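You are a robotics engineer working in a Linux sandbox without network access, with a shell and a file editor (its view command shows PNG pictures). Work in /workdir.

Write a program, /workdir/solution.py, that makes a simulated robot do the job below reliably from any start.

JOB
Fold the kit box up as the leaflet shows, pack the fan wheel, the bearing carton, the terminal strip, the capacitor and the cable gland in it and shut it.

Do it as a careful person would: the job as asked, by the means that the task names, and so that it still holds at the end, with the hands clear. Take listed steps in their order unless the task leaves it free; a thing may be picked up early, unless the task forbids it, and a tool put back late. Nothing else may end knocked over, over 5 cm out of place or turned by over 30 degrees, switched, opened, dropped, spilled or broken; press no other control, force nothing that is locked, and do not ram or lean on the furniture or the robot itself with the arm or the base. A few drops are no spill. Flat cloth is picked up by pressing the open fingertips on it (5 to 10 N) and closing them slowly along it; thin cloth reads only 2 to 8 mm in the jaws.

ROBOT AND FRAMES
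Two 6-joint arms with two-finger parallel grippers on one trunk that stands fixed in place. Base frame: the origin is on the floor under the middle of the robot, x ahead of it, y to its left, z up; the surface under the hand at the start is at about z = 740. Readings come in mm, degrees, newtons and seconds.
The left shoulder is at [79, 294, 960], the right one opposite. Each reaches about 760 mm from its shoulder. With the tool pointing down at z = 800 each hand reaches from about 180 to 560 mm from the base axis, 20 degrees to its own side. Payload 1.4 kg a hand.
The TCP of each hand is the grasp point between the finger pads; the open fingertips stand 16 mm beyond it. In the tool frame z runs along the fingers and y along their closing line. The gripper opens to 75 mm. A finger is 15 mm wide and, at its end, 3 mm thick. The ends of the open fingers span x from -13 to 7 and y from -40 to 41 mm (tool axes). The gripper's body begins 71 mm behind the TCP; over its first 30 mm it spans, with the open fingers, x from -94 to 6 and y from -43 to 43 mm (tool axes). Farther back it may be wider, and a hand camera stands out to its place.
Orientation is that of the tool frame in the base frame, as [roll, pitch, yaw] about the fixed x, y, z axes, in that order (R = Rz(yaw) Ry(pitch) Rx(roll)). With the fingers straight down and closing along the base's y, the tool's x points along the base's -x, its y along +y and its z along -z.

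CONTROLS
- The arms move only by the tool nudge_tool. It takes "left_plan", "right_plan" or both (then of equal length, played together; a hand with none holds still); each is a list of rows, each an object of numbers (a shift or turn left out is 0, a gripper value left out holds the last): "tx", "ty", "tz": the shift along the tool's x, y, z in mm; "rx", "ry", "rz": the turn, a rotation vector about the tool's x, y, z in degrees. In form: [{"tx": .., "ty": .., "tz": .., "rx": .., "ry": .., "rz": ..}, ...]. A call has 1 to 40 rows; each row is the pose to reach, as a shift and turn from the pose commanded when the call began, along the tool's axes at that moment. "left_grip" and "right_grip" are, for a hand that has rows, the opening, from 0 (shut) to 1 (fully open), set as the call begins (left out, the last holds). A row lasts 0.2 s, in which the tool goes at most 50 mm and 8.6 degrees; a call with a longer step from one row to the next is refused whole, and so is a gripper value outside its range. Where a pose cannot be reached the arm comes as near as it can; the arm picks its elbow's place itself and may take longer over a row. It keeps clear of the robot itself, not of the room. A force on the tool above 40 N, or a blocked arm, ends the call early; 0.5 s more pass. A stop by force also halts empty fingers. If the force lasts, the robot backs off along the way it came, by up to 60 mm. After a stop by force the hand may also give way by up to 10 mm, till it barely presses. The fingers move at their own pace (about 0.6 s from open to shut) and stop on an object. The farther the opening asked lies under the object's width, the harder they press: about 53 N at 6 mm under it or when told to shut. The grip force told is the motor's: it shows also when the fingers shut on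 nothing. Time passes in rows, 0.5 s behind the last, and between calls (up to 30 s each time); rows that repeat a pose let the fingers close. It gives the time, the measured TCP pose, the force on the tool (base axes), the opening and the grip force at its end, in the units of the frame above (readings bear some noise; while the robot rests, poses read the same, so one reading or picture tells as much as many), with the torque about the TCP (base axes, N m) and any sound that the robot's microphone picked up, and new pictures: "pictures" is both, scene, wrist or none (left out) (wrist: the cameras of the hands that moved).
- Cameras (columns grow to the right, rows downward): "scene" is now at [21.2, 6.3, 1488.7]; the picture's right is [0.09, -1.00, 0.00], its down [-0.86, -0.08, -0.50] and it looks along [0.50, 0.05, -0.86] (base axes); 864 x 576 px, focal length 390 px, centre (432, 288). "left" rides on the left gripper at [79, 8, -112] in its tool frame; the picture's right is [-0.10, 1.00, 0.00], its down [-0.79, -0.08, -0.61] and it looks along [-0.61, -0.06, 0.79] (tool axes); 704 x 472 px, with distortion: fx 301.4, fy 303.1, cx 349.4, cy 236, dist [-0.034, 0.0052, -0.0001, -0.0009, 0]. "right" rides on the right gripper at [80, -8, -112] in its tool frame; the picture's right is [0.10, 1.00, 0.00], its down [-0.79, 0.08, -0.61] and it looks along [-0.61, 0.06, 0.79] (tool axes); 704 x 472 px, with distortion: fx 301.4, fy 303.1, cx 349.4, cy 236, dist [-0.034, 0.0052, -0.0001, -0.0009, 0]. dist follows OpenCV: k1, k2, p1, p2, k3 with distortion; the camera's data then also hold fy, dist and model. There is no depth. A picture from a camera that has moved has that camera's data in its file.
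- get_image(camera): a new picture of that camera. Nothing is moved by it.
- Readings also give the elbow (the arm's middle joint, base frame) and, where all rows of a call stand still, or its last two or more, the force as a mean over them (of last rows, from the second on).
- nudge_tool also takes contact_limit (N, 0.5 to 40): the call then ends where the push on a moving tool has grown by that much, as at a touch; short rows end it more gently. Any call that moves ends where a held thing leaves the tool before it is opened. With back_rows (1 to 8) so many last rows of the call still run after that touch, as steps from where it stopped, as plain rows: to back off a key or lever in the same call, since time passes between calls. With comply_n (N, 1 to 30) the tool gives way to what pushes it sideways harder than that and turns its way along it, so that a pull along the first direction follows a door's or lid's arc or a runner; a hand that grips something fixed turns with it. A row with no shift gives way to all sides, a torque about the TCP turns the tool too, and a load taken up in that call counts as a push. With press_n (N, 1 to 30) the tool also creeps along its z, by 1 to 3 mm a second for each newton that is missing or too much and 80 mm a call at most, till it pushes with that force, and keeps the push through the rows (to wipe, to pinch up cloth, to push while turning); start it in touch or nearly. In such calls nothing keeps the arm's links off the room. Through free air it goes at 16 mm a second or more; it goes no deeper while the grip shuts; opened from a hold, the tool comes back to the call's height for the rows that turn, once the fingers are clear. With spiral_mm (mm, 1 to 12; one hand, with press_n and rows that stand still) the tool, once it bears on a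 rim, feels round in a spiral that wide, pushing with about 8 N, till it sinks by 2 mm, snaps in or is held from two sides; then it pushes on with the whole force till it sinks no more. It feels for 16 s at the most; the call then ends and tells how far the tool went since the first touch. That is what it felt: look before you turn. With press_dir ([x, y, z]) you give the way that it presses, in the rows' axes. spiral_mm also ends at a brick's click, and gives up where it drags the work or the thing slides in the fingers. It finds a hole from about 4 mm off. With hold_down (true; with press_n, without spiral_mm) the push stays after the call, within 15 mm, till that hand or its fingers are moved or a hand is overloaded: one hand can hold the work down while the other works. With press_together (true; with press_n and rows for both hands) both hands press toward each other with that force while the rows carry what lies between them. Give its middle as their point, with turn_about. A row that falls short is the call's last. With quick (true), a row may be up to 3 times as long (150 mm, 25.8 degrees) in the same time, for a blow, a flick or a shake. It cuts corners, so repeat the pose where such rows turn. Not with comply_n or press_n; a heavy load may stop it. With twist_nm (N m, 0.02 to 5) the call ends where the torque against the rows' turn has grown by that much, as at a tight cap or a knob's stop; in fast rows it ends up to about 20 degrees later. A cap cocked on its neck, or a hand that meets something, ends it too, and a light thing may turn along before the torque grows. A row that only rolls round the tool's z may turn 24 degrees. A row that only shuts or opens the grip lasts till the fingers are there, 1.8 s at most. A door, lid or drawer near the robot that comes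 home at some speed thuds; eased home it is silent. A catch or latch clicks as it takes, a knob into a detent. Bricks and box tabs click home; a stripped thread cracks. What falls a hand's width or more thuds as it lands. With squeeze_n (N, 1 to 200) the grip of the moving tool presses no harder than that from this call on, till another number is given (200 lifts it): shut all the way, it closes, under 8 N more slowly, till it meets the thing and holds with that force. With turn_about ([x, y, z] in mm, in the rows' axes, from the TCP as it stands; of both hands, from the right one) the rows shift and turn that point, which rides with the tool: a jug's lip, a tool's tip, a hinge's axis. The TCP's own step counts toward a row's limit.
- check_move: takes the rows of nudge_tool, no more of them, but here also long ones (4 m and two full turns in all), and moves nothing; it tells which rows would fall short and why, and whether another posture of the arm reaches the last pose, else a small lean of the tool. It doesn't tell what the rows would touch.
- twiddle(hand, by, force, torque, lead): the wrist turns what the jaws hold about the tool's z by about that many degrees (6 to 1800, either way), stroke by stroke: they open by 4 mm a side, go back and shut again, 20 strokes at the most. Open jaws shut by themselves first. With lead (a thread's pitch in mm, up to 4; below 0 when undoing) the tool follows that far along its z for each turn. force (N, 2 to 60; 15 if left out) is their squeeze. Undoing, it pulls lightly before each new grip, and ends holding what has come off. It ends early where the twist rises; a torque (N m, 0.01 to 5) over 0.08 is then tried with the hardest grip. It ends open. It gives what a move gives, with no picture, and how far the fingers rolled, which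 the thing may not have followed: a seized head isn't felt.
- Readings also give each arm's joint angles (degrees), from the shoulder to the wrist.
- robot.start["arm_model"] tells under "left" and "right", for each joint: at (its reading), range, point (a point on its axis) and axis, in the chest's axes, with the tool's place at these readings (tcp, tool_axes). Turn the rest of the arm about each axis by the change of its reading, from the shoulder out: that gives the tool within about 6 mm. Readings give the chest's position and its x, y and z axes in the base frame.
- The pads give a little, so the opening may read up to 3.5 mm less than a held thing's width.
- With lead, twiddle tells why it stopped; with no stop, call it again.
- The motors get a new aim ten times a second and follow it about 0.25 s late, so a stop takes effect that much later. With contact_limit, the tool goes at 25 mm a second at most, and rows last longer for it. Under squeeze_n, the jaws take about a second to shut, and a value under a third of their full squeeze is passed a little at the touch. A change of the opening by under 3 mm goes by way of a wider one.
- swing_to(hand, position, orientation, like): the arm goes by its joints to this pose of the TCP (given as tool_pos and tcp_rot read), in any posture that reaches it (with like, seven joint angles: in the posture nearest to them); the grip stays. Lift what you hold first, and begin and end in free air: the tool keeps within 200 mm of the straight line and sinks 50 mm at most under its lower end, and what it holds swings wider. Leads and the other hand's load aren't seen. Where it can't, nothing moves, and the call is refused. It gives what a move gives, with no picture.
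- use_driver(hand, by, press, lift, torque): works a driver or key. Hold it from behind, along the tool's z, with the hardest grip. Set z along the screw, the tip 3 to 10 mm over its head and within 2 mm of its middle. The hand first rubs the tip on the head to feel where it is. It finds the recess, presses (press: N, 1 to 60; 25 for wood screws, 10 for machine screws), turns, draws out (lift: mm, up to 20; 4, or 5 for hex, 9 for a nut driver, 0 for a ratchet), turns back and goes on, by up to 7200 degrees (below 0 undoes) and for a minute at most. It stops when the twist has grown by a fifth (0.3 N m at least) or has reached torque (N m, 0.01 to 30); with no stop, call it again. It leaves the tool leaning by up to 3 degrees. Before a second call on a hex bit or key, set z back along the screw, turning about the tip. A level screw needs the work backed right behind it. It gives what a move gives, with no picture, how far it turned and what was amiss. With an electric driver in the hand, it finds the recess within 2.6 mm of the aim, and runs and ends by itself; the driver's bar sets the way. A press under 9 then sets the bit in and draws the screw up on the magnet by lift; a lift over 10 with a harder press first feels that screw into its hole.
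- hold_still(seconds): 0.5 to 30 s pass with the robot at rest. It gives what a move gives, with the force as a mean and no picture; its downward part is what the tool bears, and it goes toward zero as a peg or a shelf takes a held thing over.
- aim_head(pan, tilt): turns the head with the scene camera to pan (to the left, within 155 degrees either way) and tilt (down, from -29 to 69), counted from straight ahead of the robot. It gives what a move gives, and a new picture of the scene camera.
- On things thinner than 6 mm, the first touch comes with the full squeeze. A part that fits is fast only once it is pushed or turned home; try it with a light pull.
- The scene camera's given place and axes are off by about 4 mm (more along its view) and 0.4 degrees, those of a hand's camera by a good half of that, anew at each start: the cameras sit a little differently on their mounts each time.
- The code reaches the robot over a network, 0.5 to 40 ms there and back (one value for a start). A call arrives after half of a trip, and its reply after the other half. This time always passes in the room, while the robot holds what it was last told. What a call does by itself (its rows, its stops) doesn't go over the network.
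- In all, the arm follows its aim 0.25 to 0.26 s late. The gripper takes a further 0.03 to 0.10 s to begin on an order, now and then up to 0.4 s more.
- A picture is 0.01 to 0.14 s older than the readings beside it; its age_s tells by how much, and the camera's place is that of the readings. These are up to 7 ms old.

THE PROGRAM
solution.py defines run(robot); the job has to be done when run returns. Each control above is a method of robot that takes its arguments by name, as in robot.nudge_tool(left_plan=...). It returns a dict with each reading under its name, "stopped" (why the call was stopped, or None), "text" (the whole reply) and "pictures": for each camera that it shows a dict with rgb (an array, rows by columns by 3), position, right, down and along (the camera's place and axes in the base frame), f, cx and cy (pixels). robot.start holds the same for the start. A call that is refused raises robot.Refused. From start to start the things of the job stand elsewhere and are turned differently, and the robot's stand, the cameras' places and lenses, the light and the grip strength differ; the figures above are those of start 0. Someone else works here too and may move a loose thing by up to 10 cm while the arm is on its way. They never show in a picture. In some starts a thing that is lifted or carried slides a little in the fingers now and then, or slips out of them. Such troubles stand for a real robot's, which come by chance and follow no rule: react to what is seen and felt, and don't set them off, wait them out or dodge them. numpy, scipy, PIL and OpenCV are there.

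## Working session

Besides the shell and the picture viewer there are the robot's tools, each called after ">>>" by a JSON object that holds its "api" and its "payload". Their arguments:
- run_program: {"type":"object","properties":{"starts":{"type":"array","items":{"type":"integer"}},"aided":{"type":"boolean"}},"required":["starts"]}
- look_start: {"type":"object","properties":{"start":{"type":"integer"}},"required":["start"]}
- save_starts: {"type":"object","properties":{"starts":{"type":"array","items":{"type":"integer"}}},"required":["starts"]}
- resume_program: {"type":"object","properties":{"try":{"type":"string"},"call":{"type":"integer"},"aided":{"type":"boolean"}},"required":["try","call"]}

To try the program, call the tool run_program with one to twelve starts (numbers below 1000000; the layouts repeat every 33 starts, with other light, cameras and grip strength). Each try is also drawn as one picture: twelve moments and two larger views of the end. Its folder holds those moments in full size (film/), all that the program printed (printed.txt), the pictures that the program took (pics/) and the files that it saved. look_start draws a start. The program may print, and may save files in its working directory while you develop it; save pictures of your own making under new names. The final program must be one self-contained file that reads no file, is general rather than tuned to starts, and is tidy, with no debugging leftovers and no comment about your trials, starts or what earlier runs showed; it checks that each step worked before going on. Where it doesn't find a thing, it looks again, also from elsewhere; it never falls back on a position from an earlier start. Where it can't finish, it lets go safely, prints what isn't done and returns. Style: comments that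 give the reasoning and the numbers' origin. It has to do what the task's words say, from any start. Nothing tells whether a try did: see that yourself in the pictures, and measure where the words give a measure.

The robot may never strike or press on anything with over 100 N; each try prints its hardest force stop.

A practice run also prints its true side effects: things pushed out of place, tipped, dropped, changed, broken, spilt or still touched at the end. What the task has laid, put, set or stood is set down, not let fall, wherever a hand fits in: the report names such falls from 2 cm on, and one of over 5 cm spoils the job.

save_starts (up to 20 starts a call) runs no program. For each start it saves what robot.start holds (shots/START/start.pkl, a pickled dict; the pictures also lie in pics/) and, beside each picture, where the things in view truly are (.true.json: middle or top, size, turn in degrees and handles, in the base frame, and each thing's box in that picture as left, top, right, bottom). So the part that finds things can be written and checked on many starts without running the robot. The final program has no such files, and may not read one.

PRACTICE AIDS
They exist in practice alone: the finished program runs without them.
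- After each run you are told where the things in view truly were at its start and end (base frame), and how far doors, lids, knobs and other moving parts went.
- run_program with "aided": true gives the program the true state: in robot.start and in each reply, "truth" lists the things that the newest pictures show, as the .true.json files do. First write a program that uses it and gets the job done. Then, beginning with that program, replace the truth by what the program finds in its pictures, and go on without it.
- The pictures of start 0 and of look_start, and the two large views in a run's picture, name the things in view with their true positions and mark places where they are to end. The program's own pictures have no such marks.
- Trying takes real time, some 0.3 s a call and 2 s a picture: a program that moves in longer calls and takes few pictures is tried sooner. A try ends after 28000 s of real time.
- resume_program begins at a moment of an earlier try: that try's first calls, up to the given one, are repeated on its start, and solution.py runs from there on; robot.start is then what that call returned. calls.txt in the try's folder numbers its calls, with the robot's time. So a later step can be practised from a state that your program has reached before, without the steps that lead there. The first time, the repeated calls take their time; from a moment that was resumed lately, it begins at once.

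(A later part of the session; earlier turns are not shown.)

>>> {"api": "run_program", "payload": {"starts": [188,162,142,143,144,145,146,147,148,149,150,151]}}

```text
start 188: the program ran to its end; ended at 579 s after 344 calls; force stops 0; side effects: none; picture: runs/114_start188/film.png
truly, at the start (base frame, mm): kit box middle [440.0, -118.0, 741.0], turned -111.0 degrees; fan wheel middle [702.0, -385.0, 749.0], turned -123.0 degrees; kit box inside top [441.0, -118.0, 743.0], turned -111.0 degrees; bearing carton middle [393.0, 163.0, 748.0], turned 145.0 degrees; terminal strip middle [484.0, 90.0, 751.0], turned 81.0 degrees; capacitor middle [533.0, 191.0, 749.0], turned 174.0 degrees; cable gland middle [404.0, -322.0, 751.0], turned 166.0 degrees; kit box right front ear middle [305.0, -209.0, 741.0], turned to -0.0 degrees (shut 90.0, open 0.0); kit box right side middle [391.0, -243.0, 741.0], turned to 0.0 degrees (shut 90.0, open 0.0); kit box front wall middle [356.0, -85.0, 741.0], turned to -0.0 degrees (shut 90.0, open 0.0); kit box wall top middle [332.0, -76.0, 741.0], turned to -0.0 degrees (shut 90.0, open 0.0); kit box inner wall middle [309.0, -67.0, 741.0], turned to -0.0 degrees (shut 90.0, open 0.0); kit box right back ear middle [474.0, -275.0, 741.0], turned to 0.0 degrees (shut 90.0, open 0.0); kit box back wall middle [523.0, -150.0, 741.0], turned to -0.0 degrees (shut 90.0, open 0.0); kit box right lid wing middle [559.0, -297.0, 741.0], turned to 0.0 degrees (shut 90.0, open 0.0); kit box left front ear middle [403.0, 41.0, 741.0], turned to -0.0 degrees (shut 90.0, open 0.0)
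truly, at the end (base frame, mm): kit box middle [368.0, 7.0, 741.0], turned -89.0 degrees; fan wheel middle [483.0, -365.0, 749.0], turned -131.0 degrees; kit box inside top [370.0, 7.0, 743.0], turned -89.0 degrees; bearing carton middle [395.0, 235.0, 748.0], turned 170.0 degrees; terminal strip middle [483.0, 274.0, 751.0], turned 179.0 degrees; capacitor middle [533.0, 191.0, 749.0], turned 174.0 degrees; cable gland middle [405.0, -349.0, 751.0], turned 159.0 degrees; kit box left side middle [367.0, 119.0, 764.0], turned to 89.4 degrees (shut 90.0, open 0.0); kit box left lid wing middle [477.0, 117.0, 836.0], turned to 86.5 degrees (shut 90.0, open 0.0); kit box left front ear middle [304.0, 90.0, 764.0], turned to 89.6 degrees (shut 90.0, open 0.0); kit box right side middle [369.0, -104.0, 764.0], turned to 89.7 degrees (shut 90.0, open 0.0); kit box right lid wing middle [492.0, -115.0, 831.0], turned to 12.3 degrees (shut 90.0, open 0.0)
truly, parts that move: kit box right front ear turns from 90 (shut) to 0 (open) degrees: -0 at the start, -32.5 to 145.1 on the way, 89.6 at the end; kit box right side turns from 90 (shut) to 0 (open) degrees: 0 at the start, 0 to 147.7 on the way, 89.7 at the end; kit box front wall turns from 90 (shut) to 0 (open) degrees: -0 at the start, -0.1 to 91.2 on the way, 89.4 at the end; kit box wall top turns from 90 (shut) to 0 (open) degrees: -0 at the start, -0 to 97.7 on the way, 80.3 at the end; kit box inner wall turns from 90 (shut) to 0 (open) degrees: -0 at the start, -0 to 111.3 on the way, 98.6 at the end; kit box right back ear turns from 90 (shut) to 0 (open) degrees: 0 at the start, -32.4 to 153.2 on the way, 89.2 at the end; kit box back wall turns from 90 (shut) to 0 (open) degrees: -0 at the start, -0.6 to 89.5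 on the way, 39.1 at the end; kit box right lid wing turns from 90 (shut) to 0 (open) degrees: 0 at the start, 0 to 27.5 on the way, 12.3 at the end
folding the right wing: the right hand cannot reach; looking again
folding the right wing: the right hand cannot reach; looking again
folding the right wing: the right hand cannot reach; looking again
Stopped: folding the right wing did not work.  Not done: fold in the right wing; fold the flap; pack the fan wheel; pack the bearing carton; pack the terminal strip; pack the capacitor; pack the cable gland; check the packing; turn the lid to the right hand; shut the lid; press the lid home; leave the box safely on the table.

start 162: the program ran to its end; ended at 821 s after 494 calls; force stops 0; side effects: none; picture: runs/114_start162/film.png
truly, at the start (base frame, mm): kit box middle [371.0, -79.0, 741.0], turned -110.0 degrees; fan wheel middle [304.0, -433.0, 749.0], turned -48.0 degrees; kit box inside top [372.0, -79.0, 743.0], turned -110.0 degrees; bearing carton middle [260.0, 172.0, 748.0], turned -159.0 degrees; terminal strip middle [465.0, 122.0, 751.0], turned 121.0 degrees; capacitor middle [388.0, 302.0, 749.0], turned -40.0 degrees; cable gland middle [403.0, -380.0, 751.0], turned -74.0 degrees; kit box right side middle [325.0, -205.0, 741.0], turned to 0.0 degrees (shut 90.0, open 0.0); kit box right back ear middle [409.0, -235.0, 741.0], turned to 0.0 degrees (shut 90.0, open 0.0); kit box right front ear middle [239.0, -174.0, 741.0], turned to -0.0 degrees (shut 90.0, open 0.0); kit box left front ear middle [330.0, 78.0, 741.0], turned to -0.0 degrees (shut 90.0, open 0.0); kit box right lid wing middle [495.0, -255.0, 741.0], turned to 0.0 degrees (shut 90.0, open 0.0);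 kit box back wall middle [455.0, -109.0, 741.0], turned to -0.0 degrees (shut 90.0, open 0.0); kit box inner wall middle [239.0, -31.0, 741.0], turned to -0.0 degrees (shut 90.0, open 0.0); kit box wall top middle [262.0, -40.0, 741.0], turned to -0.0 degrees (shut 90.0, open 0.0); kit box front wall middle [287.0, -49.0, 741.0], turned to -0.0 degrees (shut 90.0, open 0.0)
truly, at the end (base frame, mm): kit box middle [370.0, 11.0, 741.0], turned 180.0 degrees; kit box inside top [370.0, 9.0, 743.0], turned 180.0 degrees; bearing carton middle [366.0, 23.0, 751.0], turned 90.0 degrees; terminal strip middle [426.0, 30.0, 754.0], turned 1.0 degrees
truly, parts that move: kit box right side turns from 90 (shut) to 0 (open) degrees: 0 at the start, 0 to 143.4 on the way, 89.7 at the end; kit box right back ear turns from 90 (shut) to 0 (open) degrees: 0 at the start, -20.5 to 155.2 on the way, 89.3 at the end; kit box right front ear turns from 90 (shut) to 0 (open) degrees: -0 at the start, -20.5 to 145.6 on the way, 89.6 at the end; kit box left front ear turns from 90 (shut) to 0 (open) degrees: -0 at the start, -27.8 to 147.9 on the way, 89.6 at the end; kit box right lid wing turns from 90 (shut) to 0 (open) degrees: 0 at the start, 0 to 145.3 on the way, 87.6 at the end; kit box back wall turns from 90 (shut) to 0 (open) degrees: -0 at the start, -0.7 to 90.6 on the way, 87.6 at the end; kit box inner wall turns from 90 (shut) to 0 (open) degrees: -0 at the start, -0 to 111.1 on the way, 99.1 at the end; kit box wall top turns from 90 (shut) to 0 (open) degrees: -0 at the start, -0 to 98.1 on the way, 81.1 at the end
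bending the back wall: stopped in row 9 (left hand): the held thing left the tool; the commanded pose is now the measured one; looking again
packing the fan wheel: the fan wheel is not in the fingers; looking again
The box is folded, packed and shut.

start 142: the program ran to its end; ended at 813 s after 484 calls; force stops 0; side effects: none; picture: runs/114_start142/film.png
truly, at the start (base frame, mm): kit box middle [359.0, -109.0, 741.0], turned -117.0 degrees; fan wheel middle [344.0, -401.0, 749.0], turned 96.0 degrees; kit box inside top [361.0, -110.0, 743.0], turned -117.0 degrees; bearing carton middle [466.0, 81.0, 748.0], turned 30.0 degrees; terminal strip middle [276.0, 195.0, 751.0], turned -175.0 degrees; capacitor middle [216.0, 107.0, 749.0], turned -19.0 degrees; cable gland middle [281.0, -354.0, 751.0], turned 32.0 degrees; kit box inner wall middle [234.0, -46.0, 741.0], turned to -0.0 degrees (shut 90.0, open 0.0); kit box left front ear middle [337.0, 52.0, 741.0], turned to -0.0 degrees (shut 90.0, open 0.0); kit box wall top middle [256.0, -58.0, 741.0], turned to -0.0 degrees (shut 90.0, open 0.0); kit box front wall middle [279.0, -69.0, 741.0], turned to -0.0 degrees (shut 90.0, open 0.0); kit box right side middle [299.0, -229.0, 741.0], turned to 0.0 degrees (shut 90.0, open 0.0); kit box right back ear middle [378.0, -269.0, 741.0], turned to 0.0 degrees (shut 90.0, open 0.0); kit box left side middle [419.0, 10.0, 741.0], turned to 0.0 degrees (shut 90.0, open 0.0); kit box right front ear middle [217.0, -188.0, 741.0], turned to -0.0 degrees (shut 90.0, open 0.0); kit box right lid wing middle [461.0, -299.0, 741.0], turned to 0.0 degrees (shut 90.0, open 0.0)
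truly, at the end (base frame, mm): kit box middle [371.0, 10.0, 741.0], turned 179.0 degrees; kit box inside top [371.0, 9.0, 743.0], turned 179.0 degrees; bearing carton middle [368.0, 25.0, 751.0], turned -90.0 degrees
truly, parts that move: kit box inner wall turns from 90 (shut) to 0 (open) degrees: -0 at the start, -0 to 110.7 on the way, 95 at the end; kit box left front ear turns from 90 (shut) to 0 (open) degrees: -0 at the start, -28.2 to 143.2 on the way, 89.6 at the end; kit box wall top turns from 90 (shut) to 0 (open) degrees: -0 at the start, -0 to 97.8 on the way, 84.8 at the end; kit box front wall turns from 90 (shut) to 0 (open) degrees: -0 at the start, -0.1 to 92.2 on the way, 89.4 at the end; kit box right side turns from 90 (shut) to 0 (open) degrees: 0 at the start, 0 to 145.3 on the way, 89.8 at the end; kit box right back ear turns from 90 (shut) to 0 (open) degrees: 0 at the start, -25.5 to 155.7 on the way, 89.3 at the end; kit box left side turns from 90 (shut) to 0 (open) degrees: 0 at the start, 0 to 146.7 on the way, 89.8 at the end; kit box right front ear turns from 90 (shut) to 0 (open) degrees: -0 at the start, -25.5 to 145 on the way, 89.6 at the end
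bending the back wall: stopped in row 1 (left hand): the held thing left the tool; the commanded pose is now the measured one; looking again
The box is folded, packed and shut.

start 143: the program ran to its end; ended at 749 s after 439 calls; force stops 0; side effects: none; picture: runs/114_start143/film.png
truly, at the start (base frame, mm): kit box middle [427.0, -129.0, 741.0], turned -97.0 degrees; fan wheel middle [402.0, -492.0, 749.0], turned -90.0 degrees; kit box inside top [429.0, -129.0, 743.0], turned -97.0 degrees; bearing carton middle [503.0, 77.0, 748.0], turned -101.0 degrees; terminal strip middle [388.0, 200.0, 751.0], turned 112.0 degrees; capacitor middle [483.0, 223.0, 749.0], turned -146.0 degrees; cable gland middle [486.0, -327.0, 751.0], turned 80.0 degrees; kit box right front ear middle [320.0, -251.0, 741.0], turned to -0.0 degrees (shut 90.0, open 0.0); kit box right side middle [411.0, -262.0, 741.0], turned to 0.0 degrees (shut 90.0, open 0.0); kit box wall top middle [313.0, -115.0, 741.0], turned to -0.0 degrees (shut 90.0, open 0.0); kit box front wall middle [339.0, -118.0, 741.0], turned to -0.0 degrees (shut 90.0, open 0.0); kit box inner wall middle [288.0, -112.0, 741.0], turned to -0.0 degrees (shut 90.0, open 0.0); kit box right back ear middle [499.0, -272.0, 741.0], turned to 0.0 degrees (shut 90.0, open 0.0); kit box back wall middle [516.0, -140.0, 741.0], turned to -0.0 degrees (shut 90.0, open 0.0); kit box left front ear middle [353.0, 15.0, 741.0], turned to -0.0 degrees (shut 90.0, open 0.0); kit box right lid wing middle [587.0, -273.0, 741.0], turned to 0.0 degrees (shut 90.0, open 0.0)
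truly, at the end (base frame, mm): kit box middle [367.0, -10.0, 741.0], turned 180.0 degrees; kit box inside top [367.0, -12.0, 743.0], turned 180.0 degrees; bearing carton middle [365.0, 5.0, 751.0], turned 1.0 degrees; cable gland middle [360.0, -49.0, 754.0], turned 80.0 degrees
truly, parts that move: kit box right front ear turns from 90 (shut) to 0 (open) degrees: -0 at the start, -28.3 to 141.3 on the way, 89.6 at the end; kit box right side turns from 90 (shut) to 0 (open) degrees: 0 at the start, 0 to 146.8 on the way, 89.3 at the end; kit box wall top turns from 90 (shut) to 0 (open) degrees: -0 at the start, -0 to 97.3 on the way, 84.6 at the end; kit box front wall turns from 90 (shut) to 0 (open) degrees: -0 at the start, -0.1 to 92.4 on the way, 89.4 at the end; kit box inner wall turns from 90 (shut) to 0 (open) degrees: -0 at the start, -0 to 112.7 on the way, 95.3 at the end; kit box right back ear turns from 90 (shut) to 0 (open) degrees: 0 at the start, -28.2 to 152.7 on the way, 89.3 at the end; kit box back wall turns from 90 (shut) to 0 (open) degrees: -0 at the start, -0.7 to 90.6 on the way, 87.4 at the end; kit box left front ear turns from 90 (shut) to 0 (open) degrees: -0 at the start, -30.6 to 144.7 on the way, 89.6 at the end
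The box is folded, packed and shut.

start 144: the program ran to its end; ended at 788 s after 472 calls; force stops 0; side effects: none; picture: runs/114_start144/film.png
truly, at the start (base frame, mm): kit box middle [377.0, 65.0, 741.0], turned -107.0 degrees; fan wheel middle [668.0, -273.0, 749.0], turned 172.0 degrees; kit box inside top [379.0, 64.0, 743.0], turned -107.0 degrees; bearing carton middle [360.0, 442.0, 748.0], turned -48.0 degrees; terminal strip middle [542.0, 392.0, 751.0], turned -131.0 degrees; capacitor middle [323.0, 344.0, 749.0], turned 151.0 degrees; cable gland middle [385.0, -179.0, 751.0], turned -70.0 degrees; kit box right front ear middle [250.0, -36.0, 741.0], turned to -0.0 degrees (shut 90.0, open 0.0); kit box left front ear middle [329.0, 220.0, 741.0], turned to -0.0 degrees (shut 90.0, open 0.0); kit box right side middle [338.0, -63.0, 741.0], turned to 0.0 degrees (shut 90.0, open 0.0); kit box front wall middle [292.0, 91.0, 741.0], turned to -0.0 degrees (shut 90.0, open 0.0); kit box left side middle [417.0, 193.0, 741.0], turned to 0.0 degrees (shut 90.0, open 0.0); kit box wall top middle [267.0, 99.0, 741.0], turned to -0.0 degrees (shut 90.0, open 0.0); kit box inner wall middle [243.0, 106.0, 741.0], turned to -0.0 degrees (shut 90.0, open 0.0); kit box right back ear middle [422.0, -89.0, 741.0], turned to 0.0 degrees (shut 90.0, open 0.0); kit box left back ear middle [501.0, 167.0, 741.0], turned to 0.0 degrees (shut 90.0, open 0.0)
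truly, at the end (base frame, mm): kit box middle [370.0, -4.0, 741.0], turned 180.0 degrees; kit box inside top [370.0, -5.0, 743.0], turned 180.0 degrees; bearing carton middle [371.0, 14.0, 751.0], turned 94.0 degrees; terminal strip middle [429.0, 17.0, 754.0], turned -2.0 degrees; capacitor middle [424.0, -36.0, 752.0], turned 0.0 degrees
truly, parts that move: kit box right front ear turns from 90 (shut) to 0 (open) degrees: -0 at the start, -27.9 to 145.8 on the way, 89.6 at the end; kit box left front ear turns from 90 (shut) to 0 (open) degrees: -0 at the start, -25.9 to 140.9 on the way, 89.6 at the end; kit box right side turns from 90 (shut) to 0 (open) degrees: 0 at the start, 0 to 146.5 on the way, 89.6 at the end; kit box front wall turns from 90 (shut) to 0 (open) degrees: -0 at the start, -0.1 to 91.6 on the way, 89.4 at the end; kit box left side turns from 90 (shut) to 0 (open) degrees: 0 at the start, 0 to 145.4 on the way, 89.6 at the end; kit box wall top turns from 90 (shut) to 0 (open) degrees: -0 at the start, -0 to 97.9 on the way, 81.3 at the end; kit box inner wall turns from 90 (shut) to 0 (open) degrees: -0 at the start, -0 to 110.9 on the way, 97.7 at the end; kit box right back ear turns from 90 (shut) to 0 (open) degrees: 0 at the start, -27.9 to 154.6 on the way, 89.5 at the end
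shutting the lid: stopped in row 1 (left hand): the held thing left the tool; the commanded pose is now the measured one; looking again
The box is folded, packed and shut.

start 145: the program ran to its end; ended at 784 s after 474 calls; force stops 0; side effects: none; picture: runs/114_start145/film.png
truly, at the start (base frame, mm): kit box middle [341.0, -155.0, 741.0], turned -83.0 degrees; fan wheel middle [306.0, -420.0, 749.0], turned 16.0 degrees; kit box inside top [343.0, -154.0, 743.0], turned -83.0 degrees; bearing carton middle [313.0, 191.0, 748.0], turned 171.0 degrees; terminal strip middle [456.0, 133.0, 751.0], turned -78.0 degrees; capacitor middle [602.0, 232.0, 749.0], turned 37.0 degrees; cable gland middle [564.0, -403.0, 751.0], turned 164.0 degrees; kit box front wall middle [253.0, -166.0, 741.0], turned to -0.0 degrees (shut 90.0, open 0.0); kit box wall top middle [227.0, -169.0, 741.0], turned to -0.0 degrees (shut 90.0, open 0.0); kit box inner wall middle [202.0, -172.0, 741.0], turned to -0.0 degrees (shut 90.0, open 0.0); kit box right front ear middle [267.0, -299.0, 741.0], turned to -0.0 degrees (shut 90.0, open 0.0); kit box right side middle [358.0, -288.0, 741.0], turned to 0.0 degrees (shut 90.0, open 0.0); kit box back wall middle [430.0, -144.0, 741.0], turned to -0.0 degrees (shut 90.0, open 0.0); kit box left front ear middle [234.0, -33.0, 741.0], turned to -0.0 degrees (shut 90.0, open 0.0); kit box left side middle [325.0, -21.0, 741.0], turned to 0.0 degrees (shut 90.0, open 0.0); kit box right back ear middle [446.0, -277.0, 741.0], turned to 0.0 degrees (shut 90.0, open 0.0)
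truly, at the end (base frame, mm): kit box middle [364.0, -20.0, 741.0], turned -179.0 degrees; kit box inside top [364.0, -21.0, 743.0], turned -179.0 degrees; bearing carton middle [360.0, -2.0, 751.0], turned 1.0 degrees; terminal strip middle [419.0, 6.0, 754.0], turned 179.0 degrees; cable gland middle [356.0, -53.0, 754.0], turned 75.0 degrees
truly, parts that move: kit box front wall turns from 90 (shut) to 0 (open) degrees: -0 at the start, -0.1 to 92.2 on the way, 89.4 at the end; kit box wall top turns from 90 (shut) to 0 (open) degrees: -0 at the start, -0 to 97.8 on the way, 81.2 at the end; kit box inner wall turns from 90 (shut) to 0 (open) degrees: -0 at the start, -0 to 111.9 on the way, 97.8 at the end; kit box right front ear turns from 90 (shut) to 0 (open) degrees: -0 at the start, -27.9 to 142.1 on the way, 89.6 at the end; kit box right side turns from 90 (shut) to 0 (open) degrees: 0 at the start, 0 to 146.7 on the way, 89.7 at the end; kit box back wall turns from 90 (shut) to 0 (open) degrees: -0 at the start, -0.6 to 90.6 on the way, 88 at the end; kit box left front ear turns from 90 (shut) to 0 (open) degrees: -0 at the start, -28 to 144.6 on the way, 89.6 at the end; kit box left side turns from 90 (shut) to 0 (open) degrees: 0 at the start, -0.1 to 146.7 on the way, 88.7 at the end
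setting the terminal strip aside: the terminal strip is not in the fingers; looking again
The box is folded, packed and shut.

start 146: the program ran to its end; ended at 801 s after 489 calls; force stops 0; side effects: none; picture: runs/114_start146/film.png
truly, at the start (base frame, mm): kit box middle [474.0, -85.0, 741.0], turned -100.0 degrees; fan wheel middle [483.0, -288.0, 749.0], turned -132.0 degrees; kit box inside top [476.0, -85.0, 743.0], turned -100.0 degrees; bearing carton middle [343.0, 202.0, 748.0], turned 124.0 degrees; terminal strip middle [350.0, 107.0, 751.0], turned -145.0 degrees; capacitor middle [450.0, 258.0, 749.0], turned -174.0 degrees; cable gland middle [505.0, -375.0, 751.0], turned -154.0 degrees; kit box left front ear middle [407.0, 63.0, 741.0], turned to -0.0 degrees (shut 90.0, open 0.0); kit box right front ear middle [360.0, -201.0, 741.0], turned to -0.0 degrees (shut 90.0, open 0.0); kit box inner wall middle [336.0, -60.0, 741.0], turned to -0.0 degrees (shut 90.0, open 0.0); kit box wall top middle [361.0, -65.0, 741.0], turned to -0.0 degrees (shut 90.0, open 0.0); kit box front wall middle [386.0, -69.0, 741.0], turned to -0.0 degrees (shut 90.0, open 0.0); kit box left side middle [498.0, 47.0, 741.0], turned to 0.0 degrees (shut 90.0, open 0.0); kit box right side middle [450.0, -217.0, 741.0], turned to 0.0 degrees (shut 90.0, open 0.0); kit box left back ear middle [585.0, 31.0, 741.0], turned to 0.0 degrees (shut 90.0, open 0.0); kit box right back ear middle [537.0, -233.0, 741.0], turned to 0.0 degrees (shut 90.0, open 0.0)
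truly, at the end (base frame, mm): kit box middle [375.0, 5.0, 741.0], turned -179.0 degrees; kit box inside top [375.0, 4.0, 743.0], turned -179.0 degrees; bearing carton middle [371.0, 23.0, 751.0], turned 1.0 degrees; terminal strip middle [428.0, 26.0, 754.0], turned 180.0 degrees
truly, parts that move: kit box left front ear turns from 90 (shut) to 0 (open) degrees: -0 at the start, -31.5 to 144.8 on the way, 89.6 at the end; kit box right front ear turns from 90 (shut) to 0 (open) degrees: -0 at the start, -27.9 to 146.5 on the way, 89.6 at the end; kit box inner wall turns from 90 (shut) to 0 (open) degrees: -0 at the start, -0 to 111.3 on the way, 95.5 at the end; kit box wall top turns from 90 (shut) to 0 (open) degrees: -0 at the start, -0 to 98 on the way, 83.5 at the end; kit box front wall turns from 90 (shut) to 0 (open) degrees: -0 at the start, -0.1 to 91.1 on the way, 89.4 at the end; kit box left side turns from 90 (shut) to 0 (open) degrees: 0 at the start, 0 to 147.5 on the way, 89.8 at the end; kit box right side turns from 90 (shut) to 0 (open) degrees: 0 at the start, 0 to 146.5 on the way, 89.8 at the end; kit box left back ear turns from 90 (shut) to 0 (open) degrees: 0 at the start, -31.5 to 153.3 on the way, 89.4 at the end
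packing the bearing carton: the bearing carton is not in the fingers; looking again
The box is folded, packed and shut.

start 147: the program ran to its end; ended at 786 s after 470 calls; force stops 0; side effects: none; picture: runs/114_start147/film.png
truly, at the start (base frame, mm): kit box middle [354.0, -167.0, 741.0], turned -101.0 degrees; fan wheel middle [346.0, -423.0, 749.0], turned -148.0 degrees; kit box inside top [356.0, -167.0, 743.0], turned -101.0 degrees; bearing carton middle [448.0, 35.0, 748.0], turned 170.0 degrees; terminal strip middle [335.0, 59.0, 751.0], turned 21.0 degrees; capacitor middle [405.0, 177.0, 749.0], turned 54.0 degrees; cable gland middle [234.0, -422.0, 751.0], turned 73.0 degrees; kit box right side middle [329.0, -299.0, 741.0], turned to 0.0 degrees (shut 90.0, open 0.0); kit box right front ear middle [239.0, -282.0, 741.0], turned to -0.0 degrees (shut 90.0, open 0.0); kit box front wall middle [266.0, -150.0, 741.0], turned to -0.0 degrees (shut 90.0, open 0.0); kit box right back ear middle [416.0, -315.0, 741.0], turned to 0.0 degrees (shut 90.0, open 0.0); kit box wall top middle [241.0, -146.0, 741.0], turned to -0.0 degrees (shut 90.0, open 0.0); kit box inner wall middle [216.0, -141.0, 741.0], turned to -0.0 degrees (shut 90.0, open 0.0); kit box back wall middle [442.0, -183.0, 741.0], turned to -0.0 degrees (shut 90.0, open 0.0); kit box right lid wing middle [504.0, -321.0, 741.0], turned to 0.0 degrees (shut 90.0, open 0.0); kit box lid middle [524.0, -199.0, 741.0], turned to -0.0 degrees (shut 90.0, open 0.0)
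truly, at the end (base frame, mm): kit box middle [371.0, 4.0, 741.0], turned 180.0 degrees; kit box inside top [371.0, 3.0, 743.0], turned 180.0 degrees; bearing carton middle [365.0, 18.0, 751.0], turned 90.0 degrees
truly, parts that move: kit box right side turns from 90 (shut) to 0 (open) degrees: 0 at the start, 0 to 145 on the way, 89.8 at the end; kit box right front ear turns from 90 (shut) to 0 (open) degrees: -0 at the start, -24.8 to 148.9 on the way, 89.6 at the end; kit box front wall turns from 90 (shut) to 0 (open) degrees: -0 at the start, -0 to 91.8 on the way, 89.4 at the end; kit box right back ear turns from 90 (shut) to 0 (open) degrees: 0 at the start, -24.8 to 154.8 on the way, 89.4 at the end; kit box wall top turns from 90 (shut) to 0 (open) degrees: -0 at the start, -0 to 97.6 on the way, 83.7 at the end; kit box inner wall turns from 90 (shut) to 0 (open) degrees: -0 at the start, -0 to 110.9 on the way, 95.4 at the end; kit box back wall turns from 90 (shut) to 0 (open) degrees: -0 at the start, -0.7 to 90.6 on the way, 87.4 at the end; kit box right lid wing turns from 90 (shut) to 0 (open) degrees: 0 at the start, 0 to 146.3 on the way, 87.6 at the end
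The box is folded, packed and shut.

start 148: the program ran to its end; ended at 825 s after 498 calls; force stops 0; side effects: none; picture: runs/114_start148/film.png
truly, at the start (base frame, mm): kit box middle [389.0, -42.0, 741.0], turned -58.0 degrees; fan wheel middle [427.0, -410.0, 749.0], turned -172.0 degrees; kit box inside top [390.0, -41.0, 743.0], turned -58.0 degrees; bearing carton middle [673.0, 128.0, 748.0], turned 24.0 degrees; terminal strip middle [412.0, 289.0, 751.0], turned -120.0 degrees; capacitor middle [619.0, 247.0, 749.0], turned 125.0 degrees; cable gland middle [487.0, -226.0, 751.0], turned -60.0 degrees; kit box right front ear middle [381.0, -204.0, 741.0], turned to -0.0 degrees (shut 90.0, open 0.0); kit box front wall middle [313.0, -89.0, 741.0], turned to -0.0 degrees (shut 90.0, open 0.0); kit box wall top middle [291.0, -103.0, 741.0], turned to -0.0 degrees (shut 90.0, open 0.0); kit box inner wall middle [269.0, -116.0, 741.0], turned to -0.0 degrees (shut 90.0, open 0.0); kit box right side middle [459.0, -156.0, 741.0], turned to 0.0 degrees (shut 90.0, open 0.0); kit box right back ear middle [535.0, -109.0, 741.0], turned to 0.0 degrees (shut 90.0, open 0.0); kit box back wall middle [465.0, 5.0, 741.0], turned to -0.0 degrees (shut 90.0, open 0.0); kit box left front ear middle [240.0, 23.0, 741.0], turned to -0.0 degrees (shut 90.0, open 0.0); kit box left side middle [318.0, 72.0, 741.0], turned to 0.0 degrees (shut 90.0, open 0.0)
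truly, at the end (base frame, mm): kit box middle [368.0, 4.0, 741.0], turned -179.0 degrees; kit box inside top [368.0, 2.0, 743.0], turned -179.0 degrees; bearing carton middle [366.0, 20.0, 751.0], turned -178.0 degrees; terminal strip middle [423.0, 26.0, 754.0], turned 0.0 degrees
truly, parts that move: kit box right front ear turns from 90 (shut) to 0 (open) degrees: -0 at the start, -24 to 143.5 on the way, 89.6 at the end; kit box front wall turns from 90 (shut) to 0 (open) degrees: -0 at the start, -0 to 92.5 on the way, 89.4 at the end; kit box wall top turns from 90 (shut) to 0 (open) degrees: -0 at the start, -0 to 97.8 on the way, 79.9 at the end; kit box inner wall turns from 90 (shut) to 0 (open) degrees: -0 at the start, -0 to 111.1 on the way, 99 at the end; kit box right side turns from 90 (shut) to 0 (open) degrees: 0 at the start, 0 to 144.7 on the way, 89.6 at the end; kit box right back ear turns from 90 (shut) to 0 (open) degrees: 0 at the start, -23.9 to 153.6 on the way, 89.3 at the end; kit box back wall turns from 90 (shut) to 0 (open) degrees: -0 at the start, -0.6 to 90.6 on the way, 88.5 at the end; kit box left front ear turns from 90 (shut) to 0 (open) degrees: -0 at the start, -24.1 to 146.6 on the way, 89.6 at the end
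setting the capacitor aside: the capacitor is not in the fingers; looking again
setting the bearing carton aside: the bearing carton is not in the fingers; looking again
The box is folded, packed and shut.

start 149: the program ran to its end; ended at 773 s after 464 calls; force stops 0; side effects: none; picture: runs/114_start149/film.png
truly, at the start (base frame, mm): kit box middle [372.0, -127.0, 741.0], turned -83.0 degrees; fan wheel middle [328.0, -401.0, 749.0], turned -61.0 degrees; kit box inside top [374.0, -127.0, 743.0], turned -83.0 degrees; bearing carton middle [462.0, 90.0, 748.0], turned -168.0 degrees; terminal strip middle [383.0, 111.0, 751.0], turned 84.0 degrees; capacitor middle [582.0, 96.0, 749.0], turned -71.0 degrees; cable gland middle [408.0, -364.0, 751.0], turned -158.0 degrees; kit box right front ear middle [297.0, -271.0, 741.0], turned to -0.0 degrees (shut 90.0, open 0.0); kit box right side middle [388.0, -261.0, 741.0], turned to 0.0 degrees (shut 90.0, open 0.0); kit box front wall middle [284.0, -138.0, 741.0], turned to -0.0 degrees (shut 90.0, open 0.0); kit box wall top middle [258.0, -141.0, 741.0], turned to -0.0 degrees (shut 90.0, open 0.0); kit box inner wall middle [233.0, -144.0, 741.0], turned to -0.0 degrees (shut 90.0, open 0.0); kit box right back ear middle [476.0, -250.0, 741.0], turned to 0.0 degrees (shut 90.0, open 0.0); kit box back wall middle [461.0, -117.0, 741.0], turned to -0.0 degrees (shut 90.0, open 0.0); kit box left front ear middle [265.0, -5.0, 741.0], turned to -0.0 degrees (shut 90.0, open 0.0); kit box right lid wing middle [562.0, -229.0, 741.0], turned to 0.0 degrees (shut 90.0, open 0.0)
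truly, at the end (base frame, mm): kit box middle [379.0, -2.0, 741.0], turned -180.0 degrees; kit box inside top [379.0, -4.0, 743.0], turned -180.0 degrees; terminal strip middle [435.0, 16.0, 754.0], turned -1.0 degrees; capacitor middle [427.0, -32.0, 752.0], turned 179.0 degrees; cable gland middle [368.0, -43.0, 754.0], turned -159.0 degrees
truly, parts that move: kit box right front ear turns from 90 (shut) to 0 (open) degrees: -0 at the start, -28.6 to 146.4 on the way, 89.6 at the end; kit box right side turns from 90 (shut) to 0 (open) degrees: 0 at the start, 0 to 146.8 on the way, 89.8 at the end; kit box front wall turns from 90 (shut) to 0 (open) degrees: -0 at the start, -0.1 to 91.3 on the way, 89.5 at the end; kit box wall top turns from 90 (shut) to 0 (open) degrees: -0 at the start, -0 to 97.7 on the way, 82.9 at the end; kit box inner wall turns from 90 (shut) to 0 (open) degrees: -0 at the start, -0 to 112 on the way, 97.3 at the end; kit box right back ear turns from 90 (shut) to 0 (open) degrees: 0 at the start, -28.6 to 152.4 on the way, 89.4 at the end; kit box back wall turns from 90 (shut) to 0 (open) degrees: -0 at the start, -0.6 to 90.6 on the way, 87.4 at the end; kit box left front ear turns from 90 (shut) to 0 (open) degrees: -0 at the start, -25.6 to 145.4 on the way, 89.6 at the end
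The box is folded, packed and shut.

start 150: the program ran to its end; ended at 786 s after 470 calls; force stops 1, the hardest at 40 N; side effects: none; picture: runs/114_start150/film.png
truly, at the start (base frame, mm): kit box middle [392.0, -36.0, 741.0], turned 35.0 degrees; fan wheel middle [418.0, -315.0, 749.0], turned 38.0 degrees; kit box inside top [391.0, -34.0, 743.0], turned 35.0 degrees; bearing carton middle [306.0, 316.0, 748.0], turned 146.0 degrees; terminal strip middle [232.0, 240.0, 751.0], turned -170.0 degrees; capacitor middle [265.0, 391.0, 749.0], turned -33.0 degrees; cable gland middle [324.0, -251.0, 751.0], turned 100.0 degrees; kit box left side middle [282.0, -113.0, 741.0], turned to 0.0 degrees (shut 90.0, open 0.0); kit box left back ear middle [232.0, -40.0, 741.0], turned to 0.0 degrees (shut 90.0, open 0.0); kit box lid flap middle [247.0, 171.0, 741.0], turned to 0.0 degrees (shut 90.0, open 0.0); kit box lid middle [292.0, 106.0, 741.0], turned to -0.0 degrees (shut 90.0, open 0.0); kit box left front ear middle [335.0, -188.0, 741.0], turned to -0.0 degrees (shut 90.0, open 0.0); kit box left lid wing middle [190.0, 37.0, 741.0], turned to 0.0 degrees (shut 90.0, open 0.0); kit box right lid wing middle [392.0, 180.0, 741.0], turned to 0.0 degrees (shut 90.0, open 0.0); kit box back wall middle [341.0, 37.0, 741.0], turned to -0.0 degrees (shut 90.0, open 0.0); kit box front wall middle [444.0, -109.0, 741.0], turned to -0.0 degrees (shut 90.0, open 0.0)
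truly, at the end (base frame, mm): kit box middle [379.0, 10.0, 741.0], turned -180.0 degrees; fan wheel middle [315.0, 16.0, 752.0], turned 32.0 degrees; kit box inside top [379.0, 9.0, 743.0], turned -180.0 degrees; bearing carton middle [374.0, 25.0, 751.0], turned -1.0 degrees; terminal strip middle [433.0, 30.0, 754.0], turned 0.0 degrees
truly, parts that move: kit box left side turns from 90 (shut) to 0 (open) degrees: 0 at the start, 0 to 146.7 on the way, 89.1 at the end; kit box left back ear turns from 90 (shut) to 0 (open) degrees: 0 at the start, -28.1 to 150.8 on the way, 89.3 at the end; kit box lid flap turns from 90 (shut) to 0 (open) degrees: 0 at the start, -16.4 to 106.6 on the way, 84.2 at the end; kit box lid turns from 90 (shut) to 0 (open) degrees: -0 at the start, -0.1 to 95.5 on the way, 95.5 at the end; kit box left front ear turns from 90 (shut) to 0 (open) degrees: -0 at the start, -28.1 to 146.7 on the way, 89.6 at the end; kit box left lid wing turns from 90 (shut) to 0 (open) degrees: 0 at the start, 0 to 146.3 on the way, 87.6 at the end; kit box right lid wing turns from 90 (shut) to 0 (open) degrees: 0 at the start, 0 to 146 on the way, 87.6 at the end; kit box back wall turns from 90 (shut) to 0 (open) degrees: -0 at the start, -0.6 to 90.6 on the way, 87.6 at the end
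setting the fan wheel aside: the fan wheel is not in the fingers; looking again
rolling the front wall: stopped in row 11 (left hand): the force on the tool passed its limit at 40 N (the readings are from after the stop); the commanded pose is now the measured one; looking again
The box is folded, packed and shut.

start 151: the program ran to its end; ended at 743 s after 438 calls; force stops 0; side effects: none; picture: runs/114_start151/film.png
truly, at the start (base frame, mm): kit box middle [356.0, -145.0, 741.0], turned -101.0 degrees; fan wheel middle [456.0, -429.0, 749.0], turned 72.0 degrees; kit box inside top [357.0, -145.0, 743.0], turned -101.0 degrees; bearing carton middle [261.0, 206.0, 748.0], turned -124.0 degrees; terminal strip middle [418.0, 331.0, 751.0], turned -12.0 degrees; capacitor middle [350.0, 150.0, 749.0], turned 36.0 degrees; cable gland middle [542.0, -374.0, 751.0], turned -135.0 degrees; kit box right side middle [329.0, -277.0, 741.0], turned to 0.0 degrees (shut 90.0, open 0.0); kit box front wall middle [268.0, -127.0, 741.0], turned to -0.0 degrees (shut 90.0, open 0.0); kit box back wall middle [443.0, -163.0, 741.0], turned to -0.0 degrees (shut 90.0, open 0.0); kit box right front ear middle [239.0, -258.0, 741.0], turned to -0.0 degrees (shut 90.0, open 0.0); kit box right back ear middle [416.0, -294.0, 741.0], turned to 0.0 degrees (shut 90.0, open 0.0); kit box wall top middle [243.0, -122.0, 741.0], turned to -0.0 degrees (shut 90.0, open 0.0); kit box inner wall middle [218.0, -117.0, 741.0], turned to -0.0 degrees (shut 90.0, open 0.0); kit box left front ear middle [292.0, 4.0, 741.0], turned to -0.0 degrees (shut 90.0, open 0.0); kit box left side middle [382.0, -14.0, 741.0], turned to 0.0 degrees (shut 90.0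, open 0.0)
truly, at the end (base frame, mm): kit box middle [373.0, -2.0, 741.0], turned 179.0 degrees; kit box inside top [373.0, -4.0, 743.0], turned 179.0 degrees; capacitor middle [422.0, -31.0, 752.0], turned 179.0 degrees
truly, parts that move: kit box right side turns from 90 (shut) to 0 (open) degrees: 0 at the start, 0 to 146.8 on the way, 89.7 at the end; kit box front wall turns from 90 (shut) to 0 (open) degrees: -0 at the start, -0.1 to 91.9 on the way, 89.4 at the end; kit box back wall turns from 90 (shut) to 0 (open) degrees: -0 at the start, -0.6 to 90.6 on the way, 87.6 at the end; kit box right front ear turns from 90 (shut) to 0 (open) degrees: -0 at the start, -28.5 to 143.3 on the way, 89.6 at the end; kit box right back ear turns from 90 (shut) to 0 (open) degrees: 0 at the start, -28.4 to 152.3 on the way, 89.4 at the end; kit box wall top turns from 90 (shut) to 0 (open) degrees: -0 at the start, -0 to 97.8 on the way, 81.2 at the end; kit box inner wall turns from 90 (shut) to 0 (open) degrees: -0 at the start, -0 to 110.2 on the way, 97.8 at the end; kit box left front ear turns from 90 (shut) to 0 (open) degrees: -0 at the start, -26.9 to 143.6 on the way, 89.6 at the end
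The box is folded, packed and shut.
```

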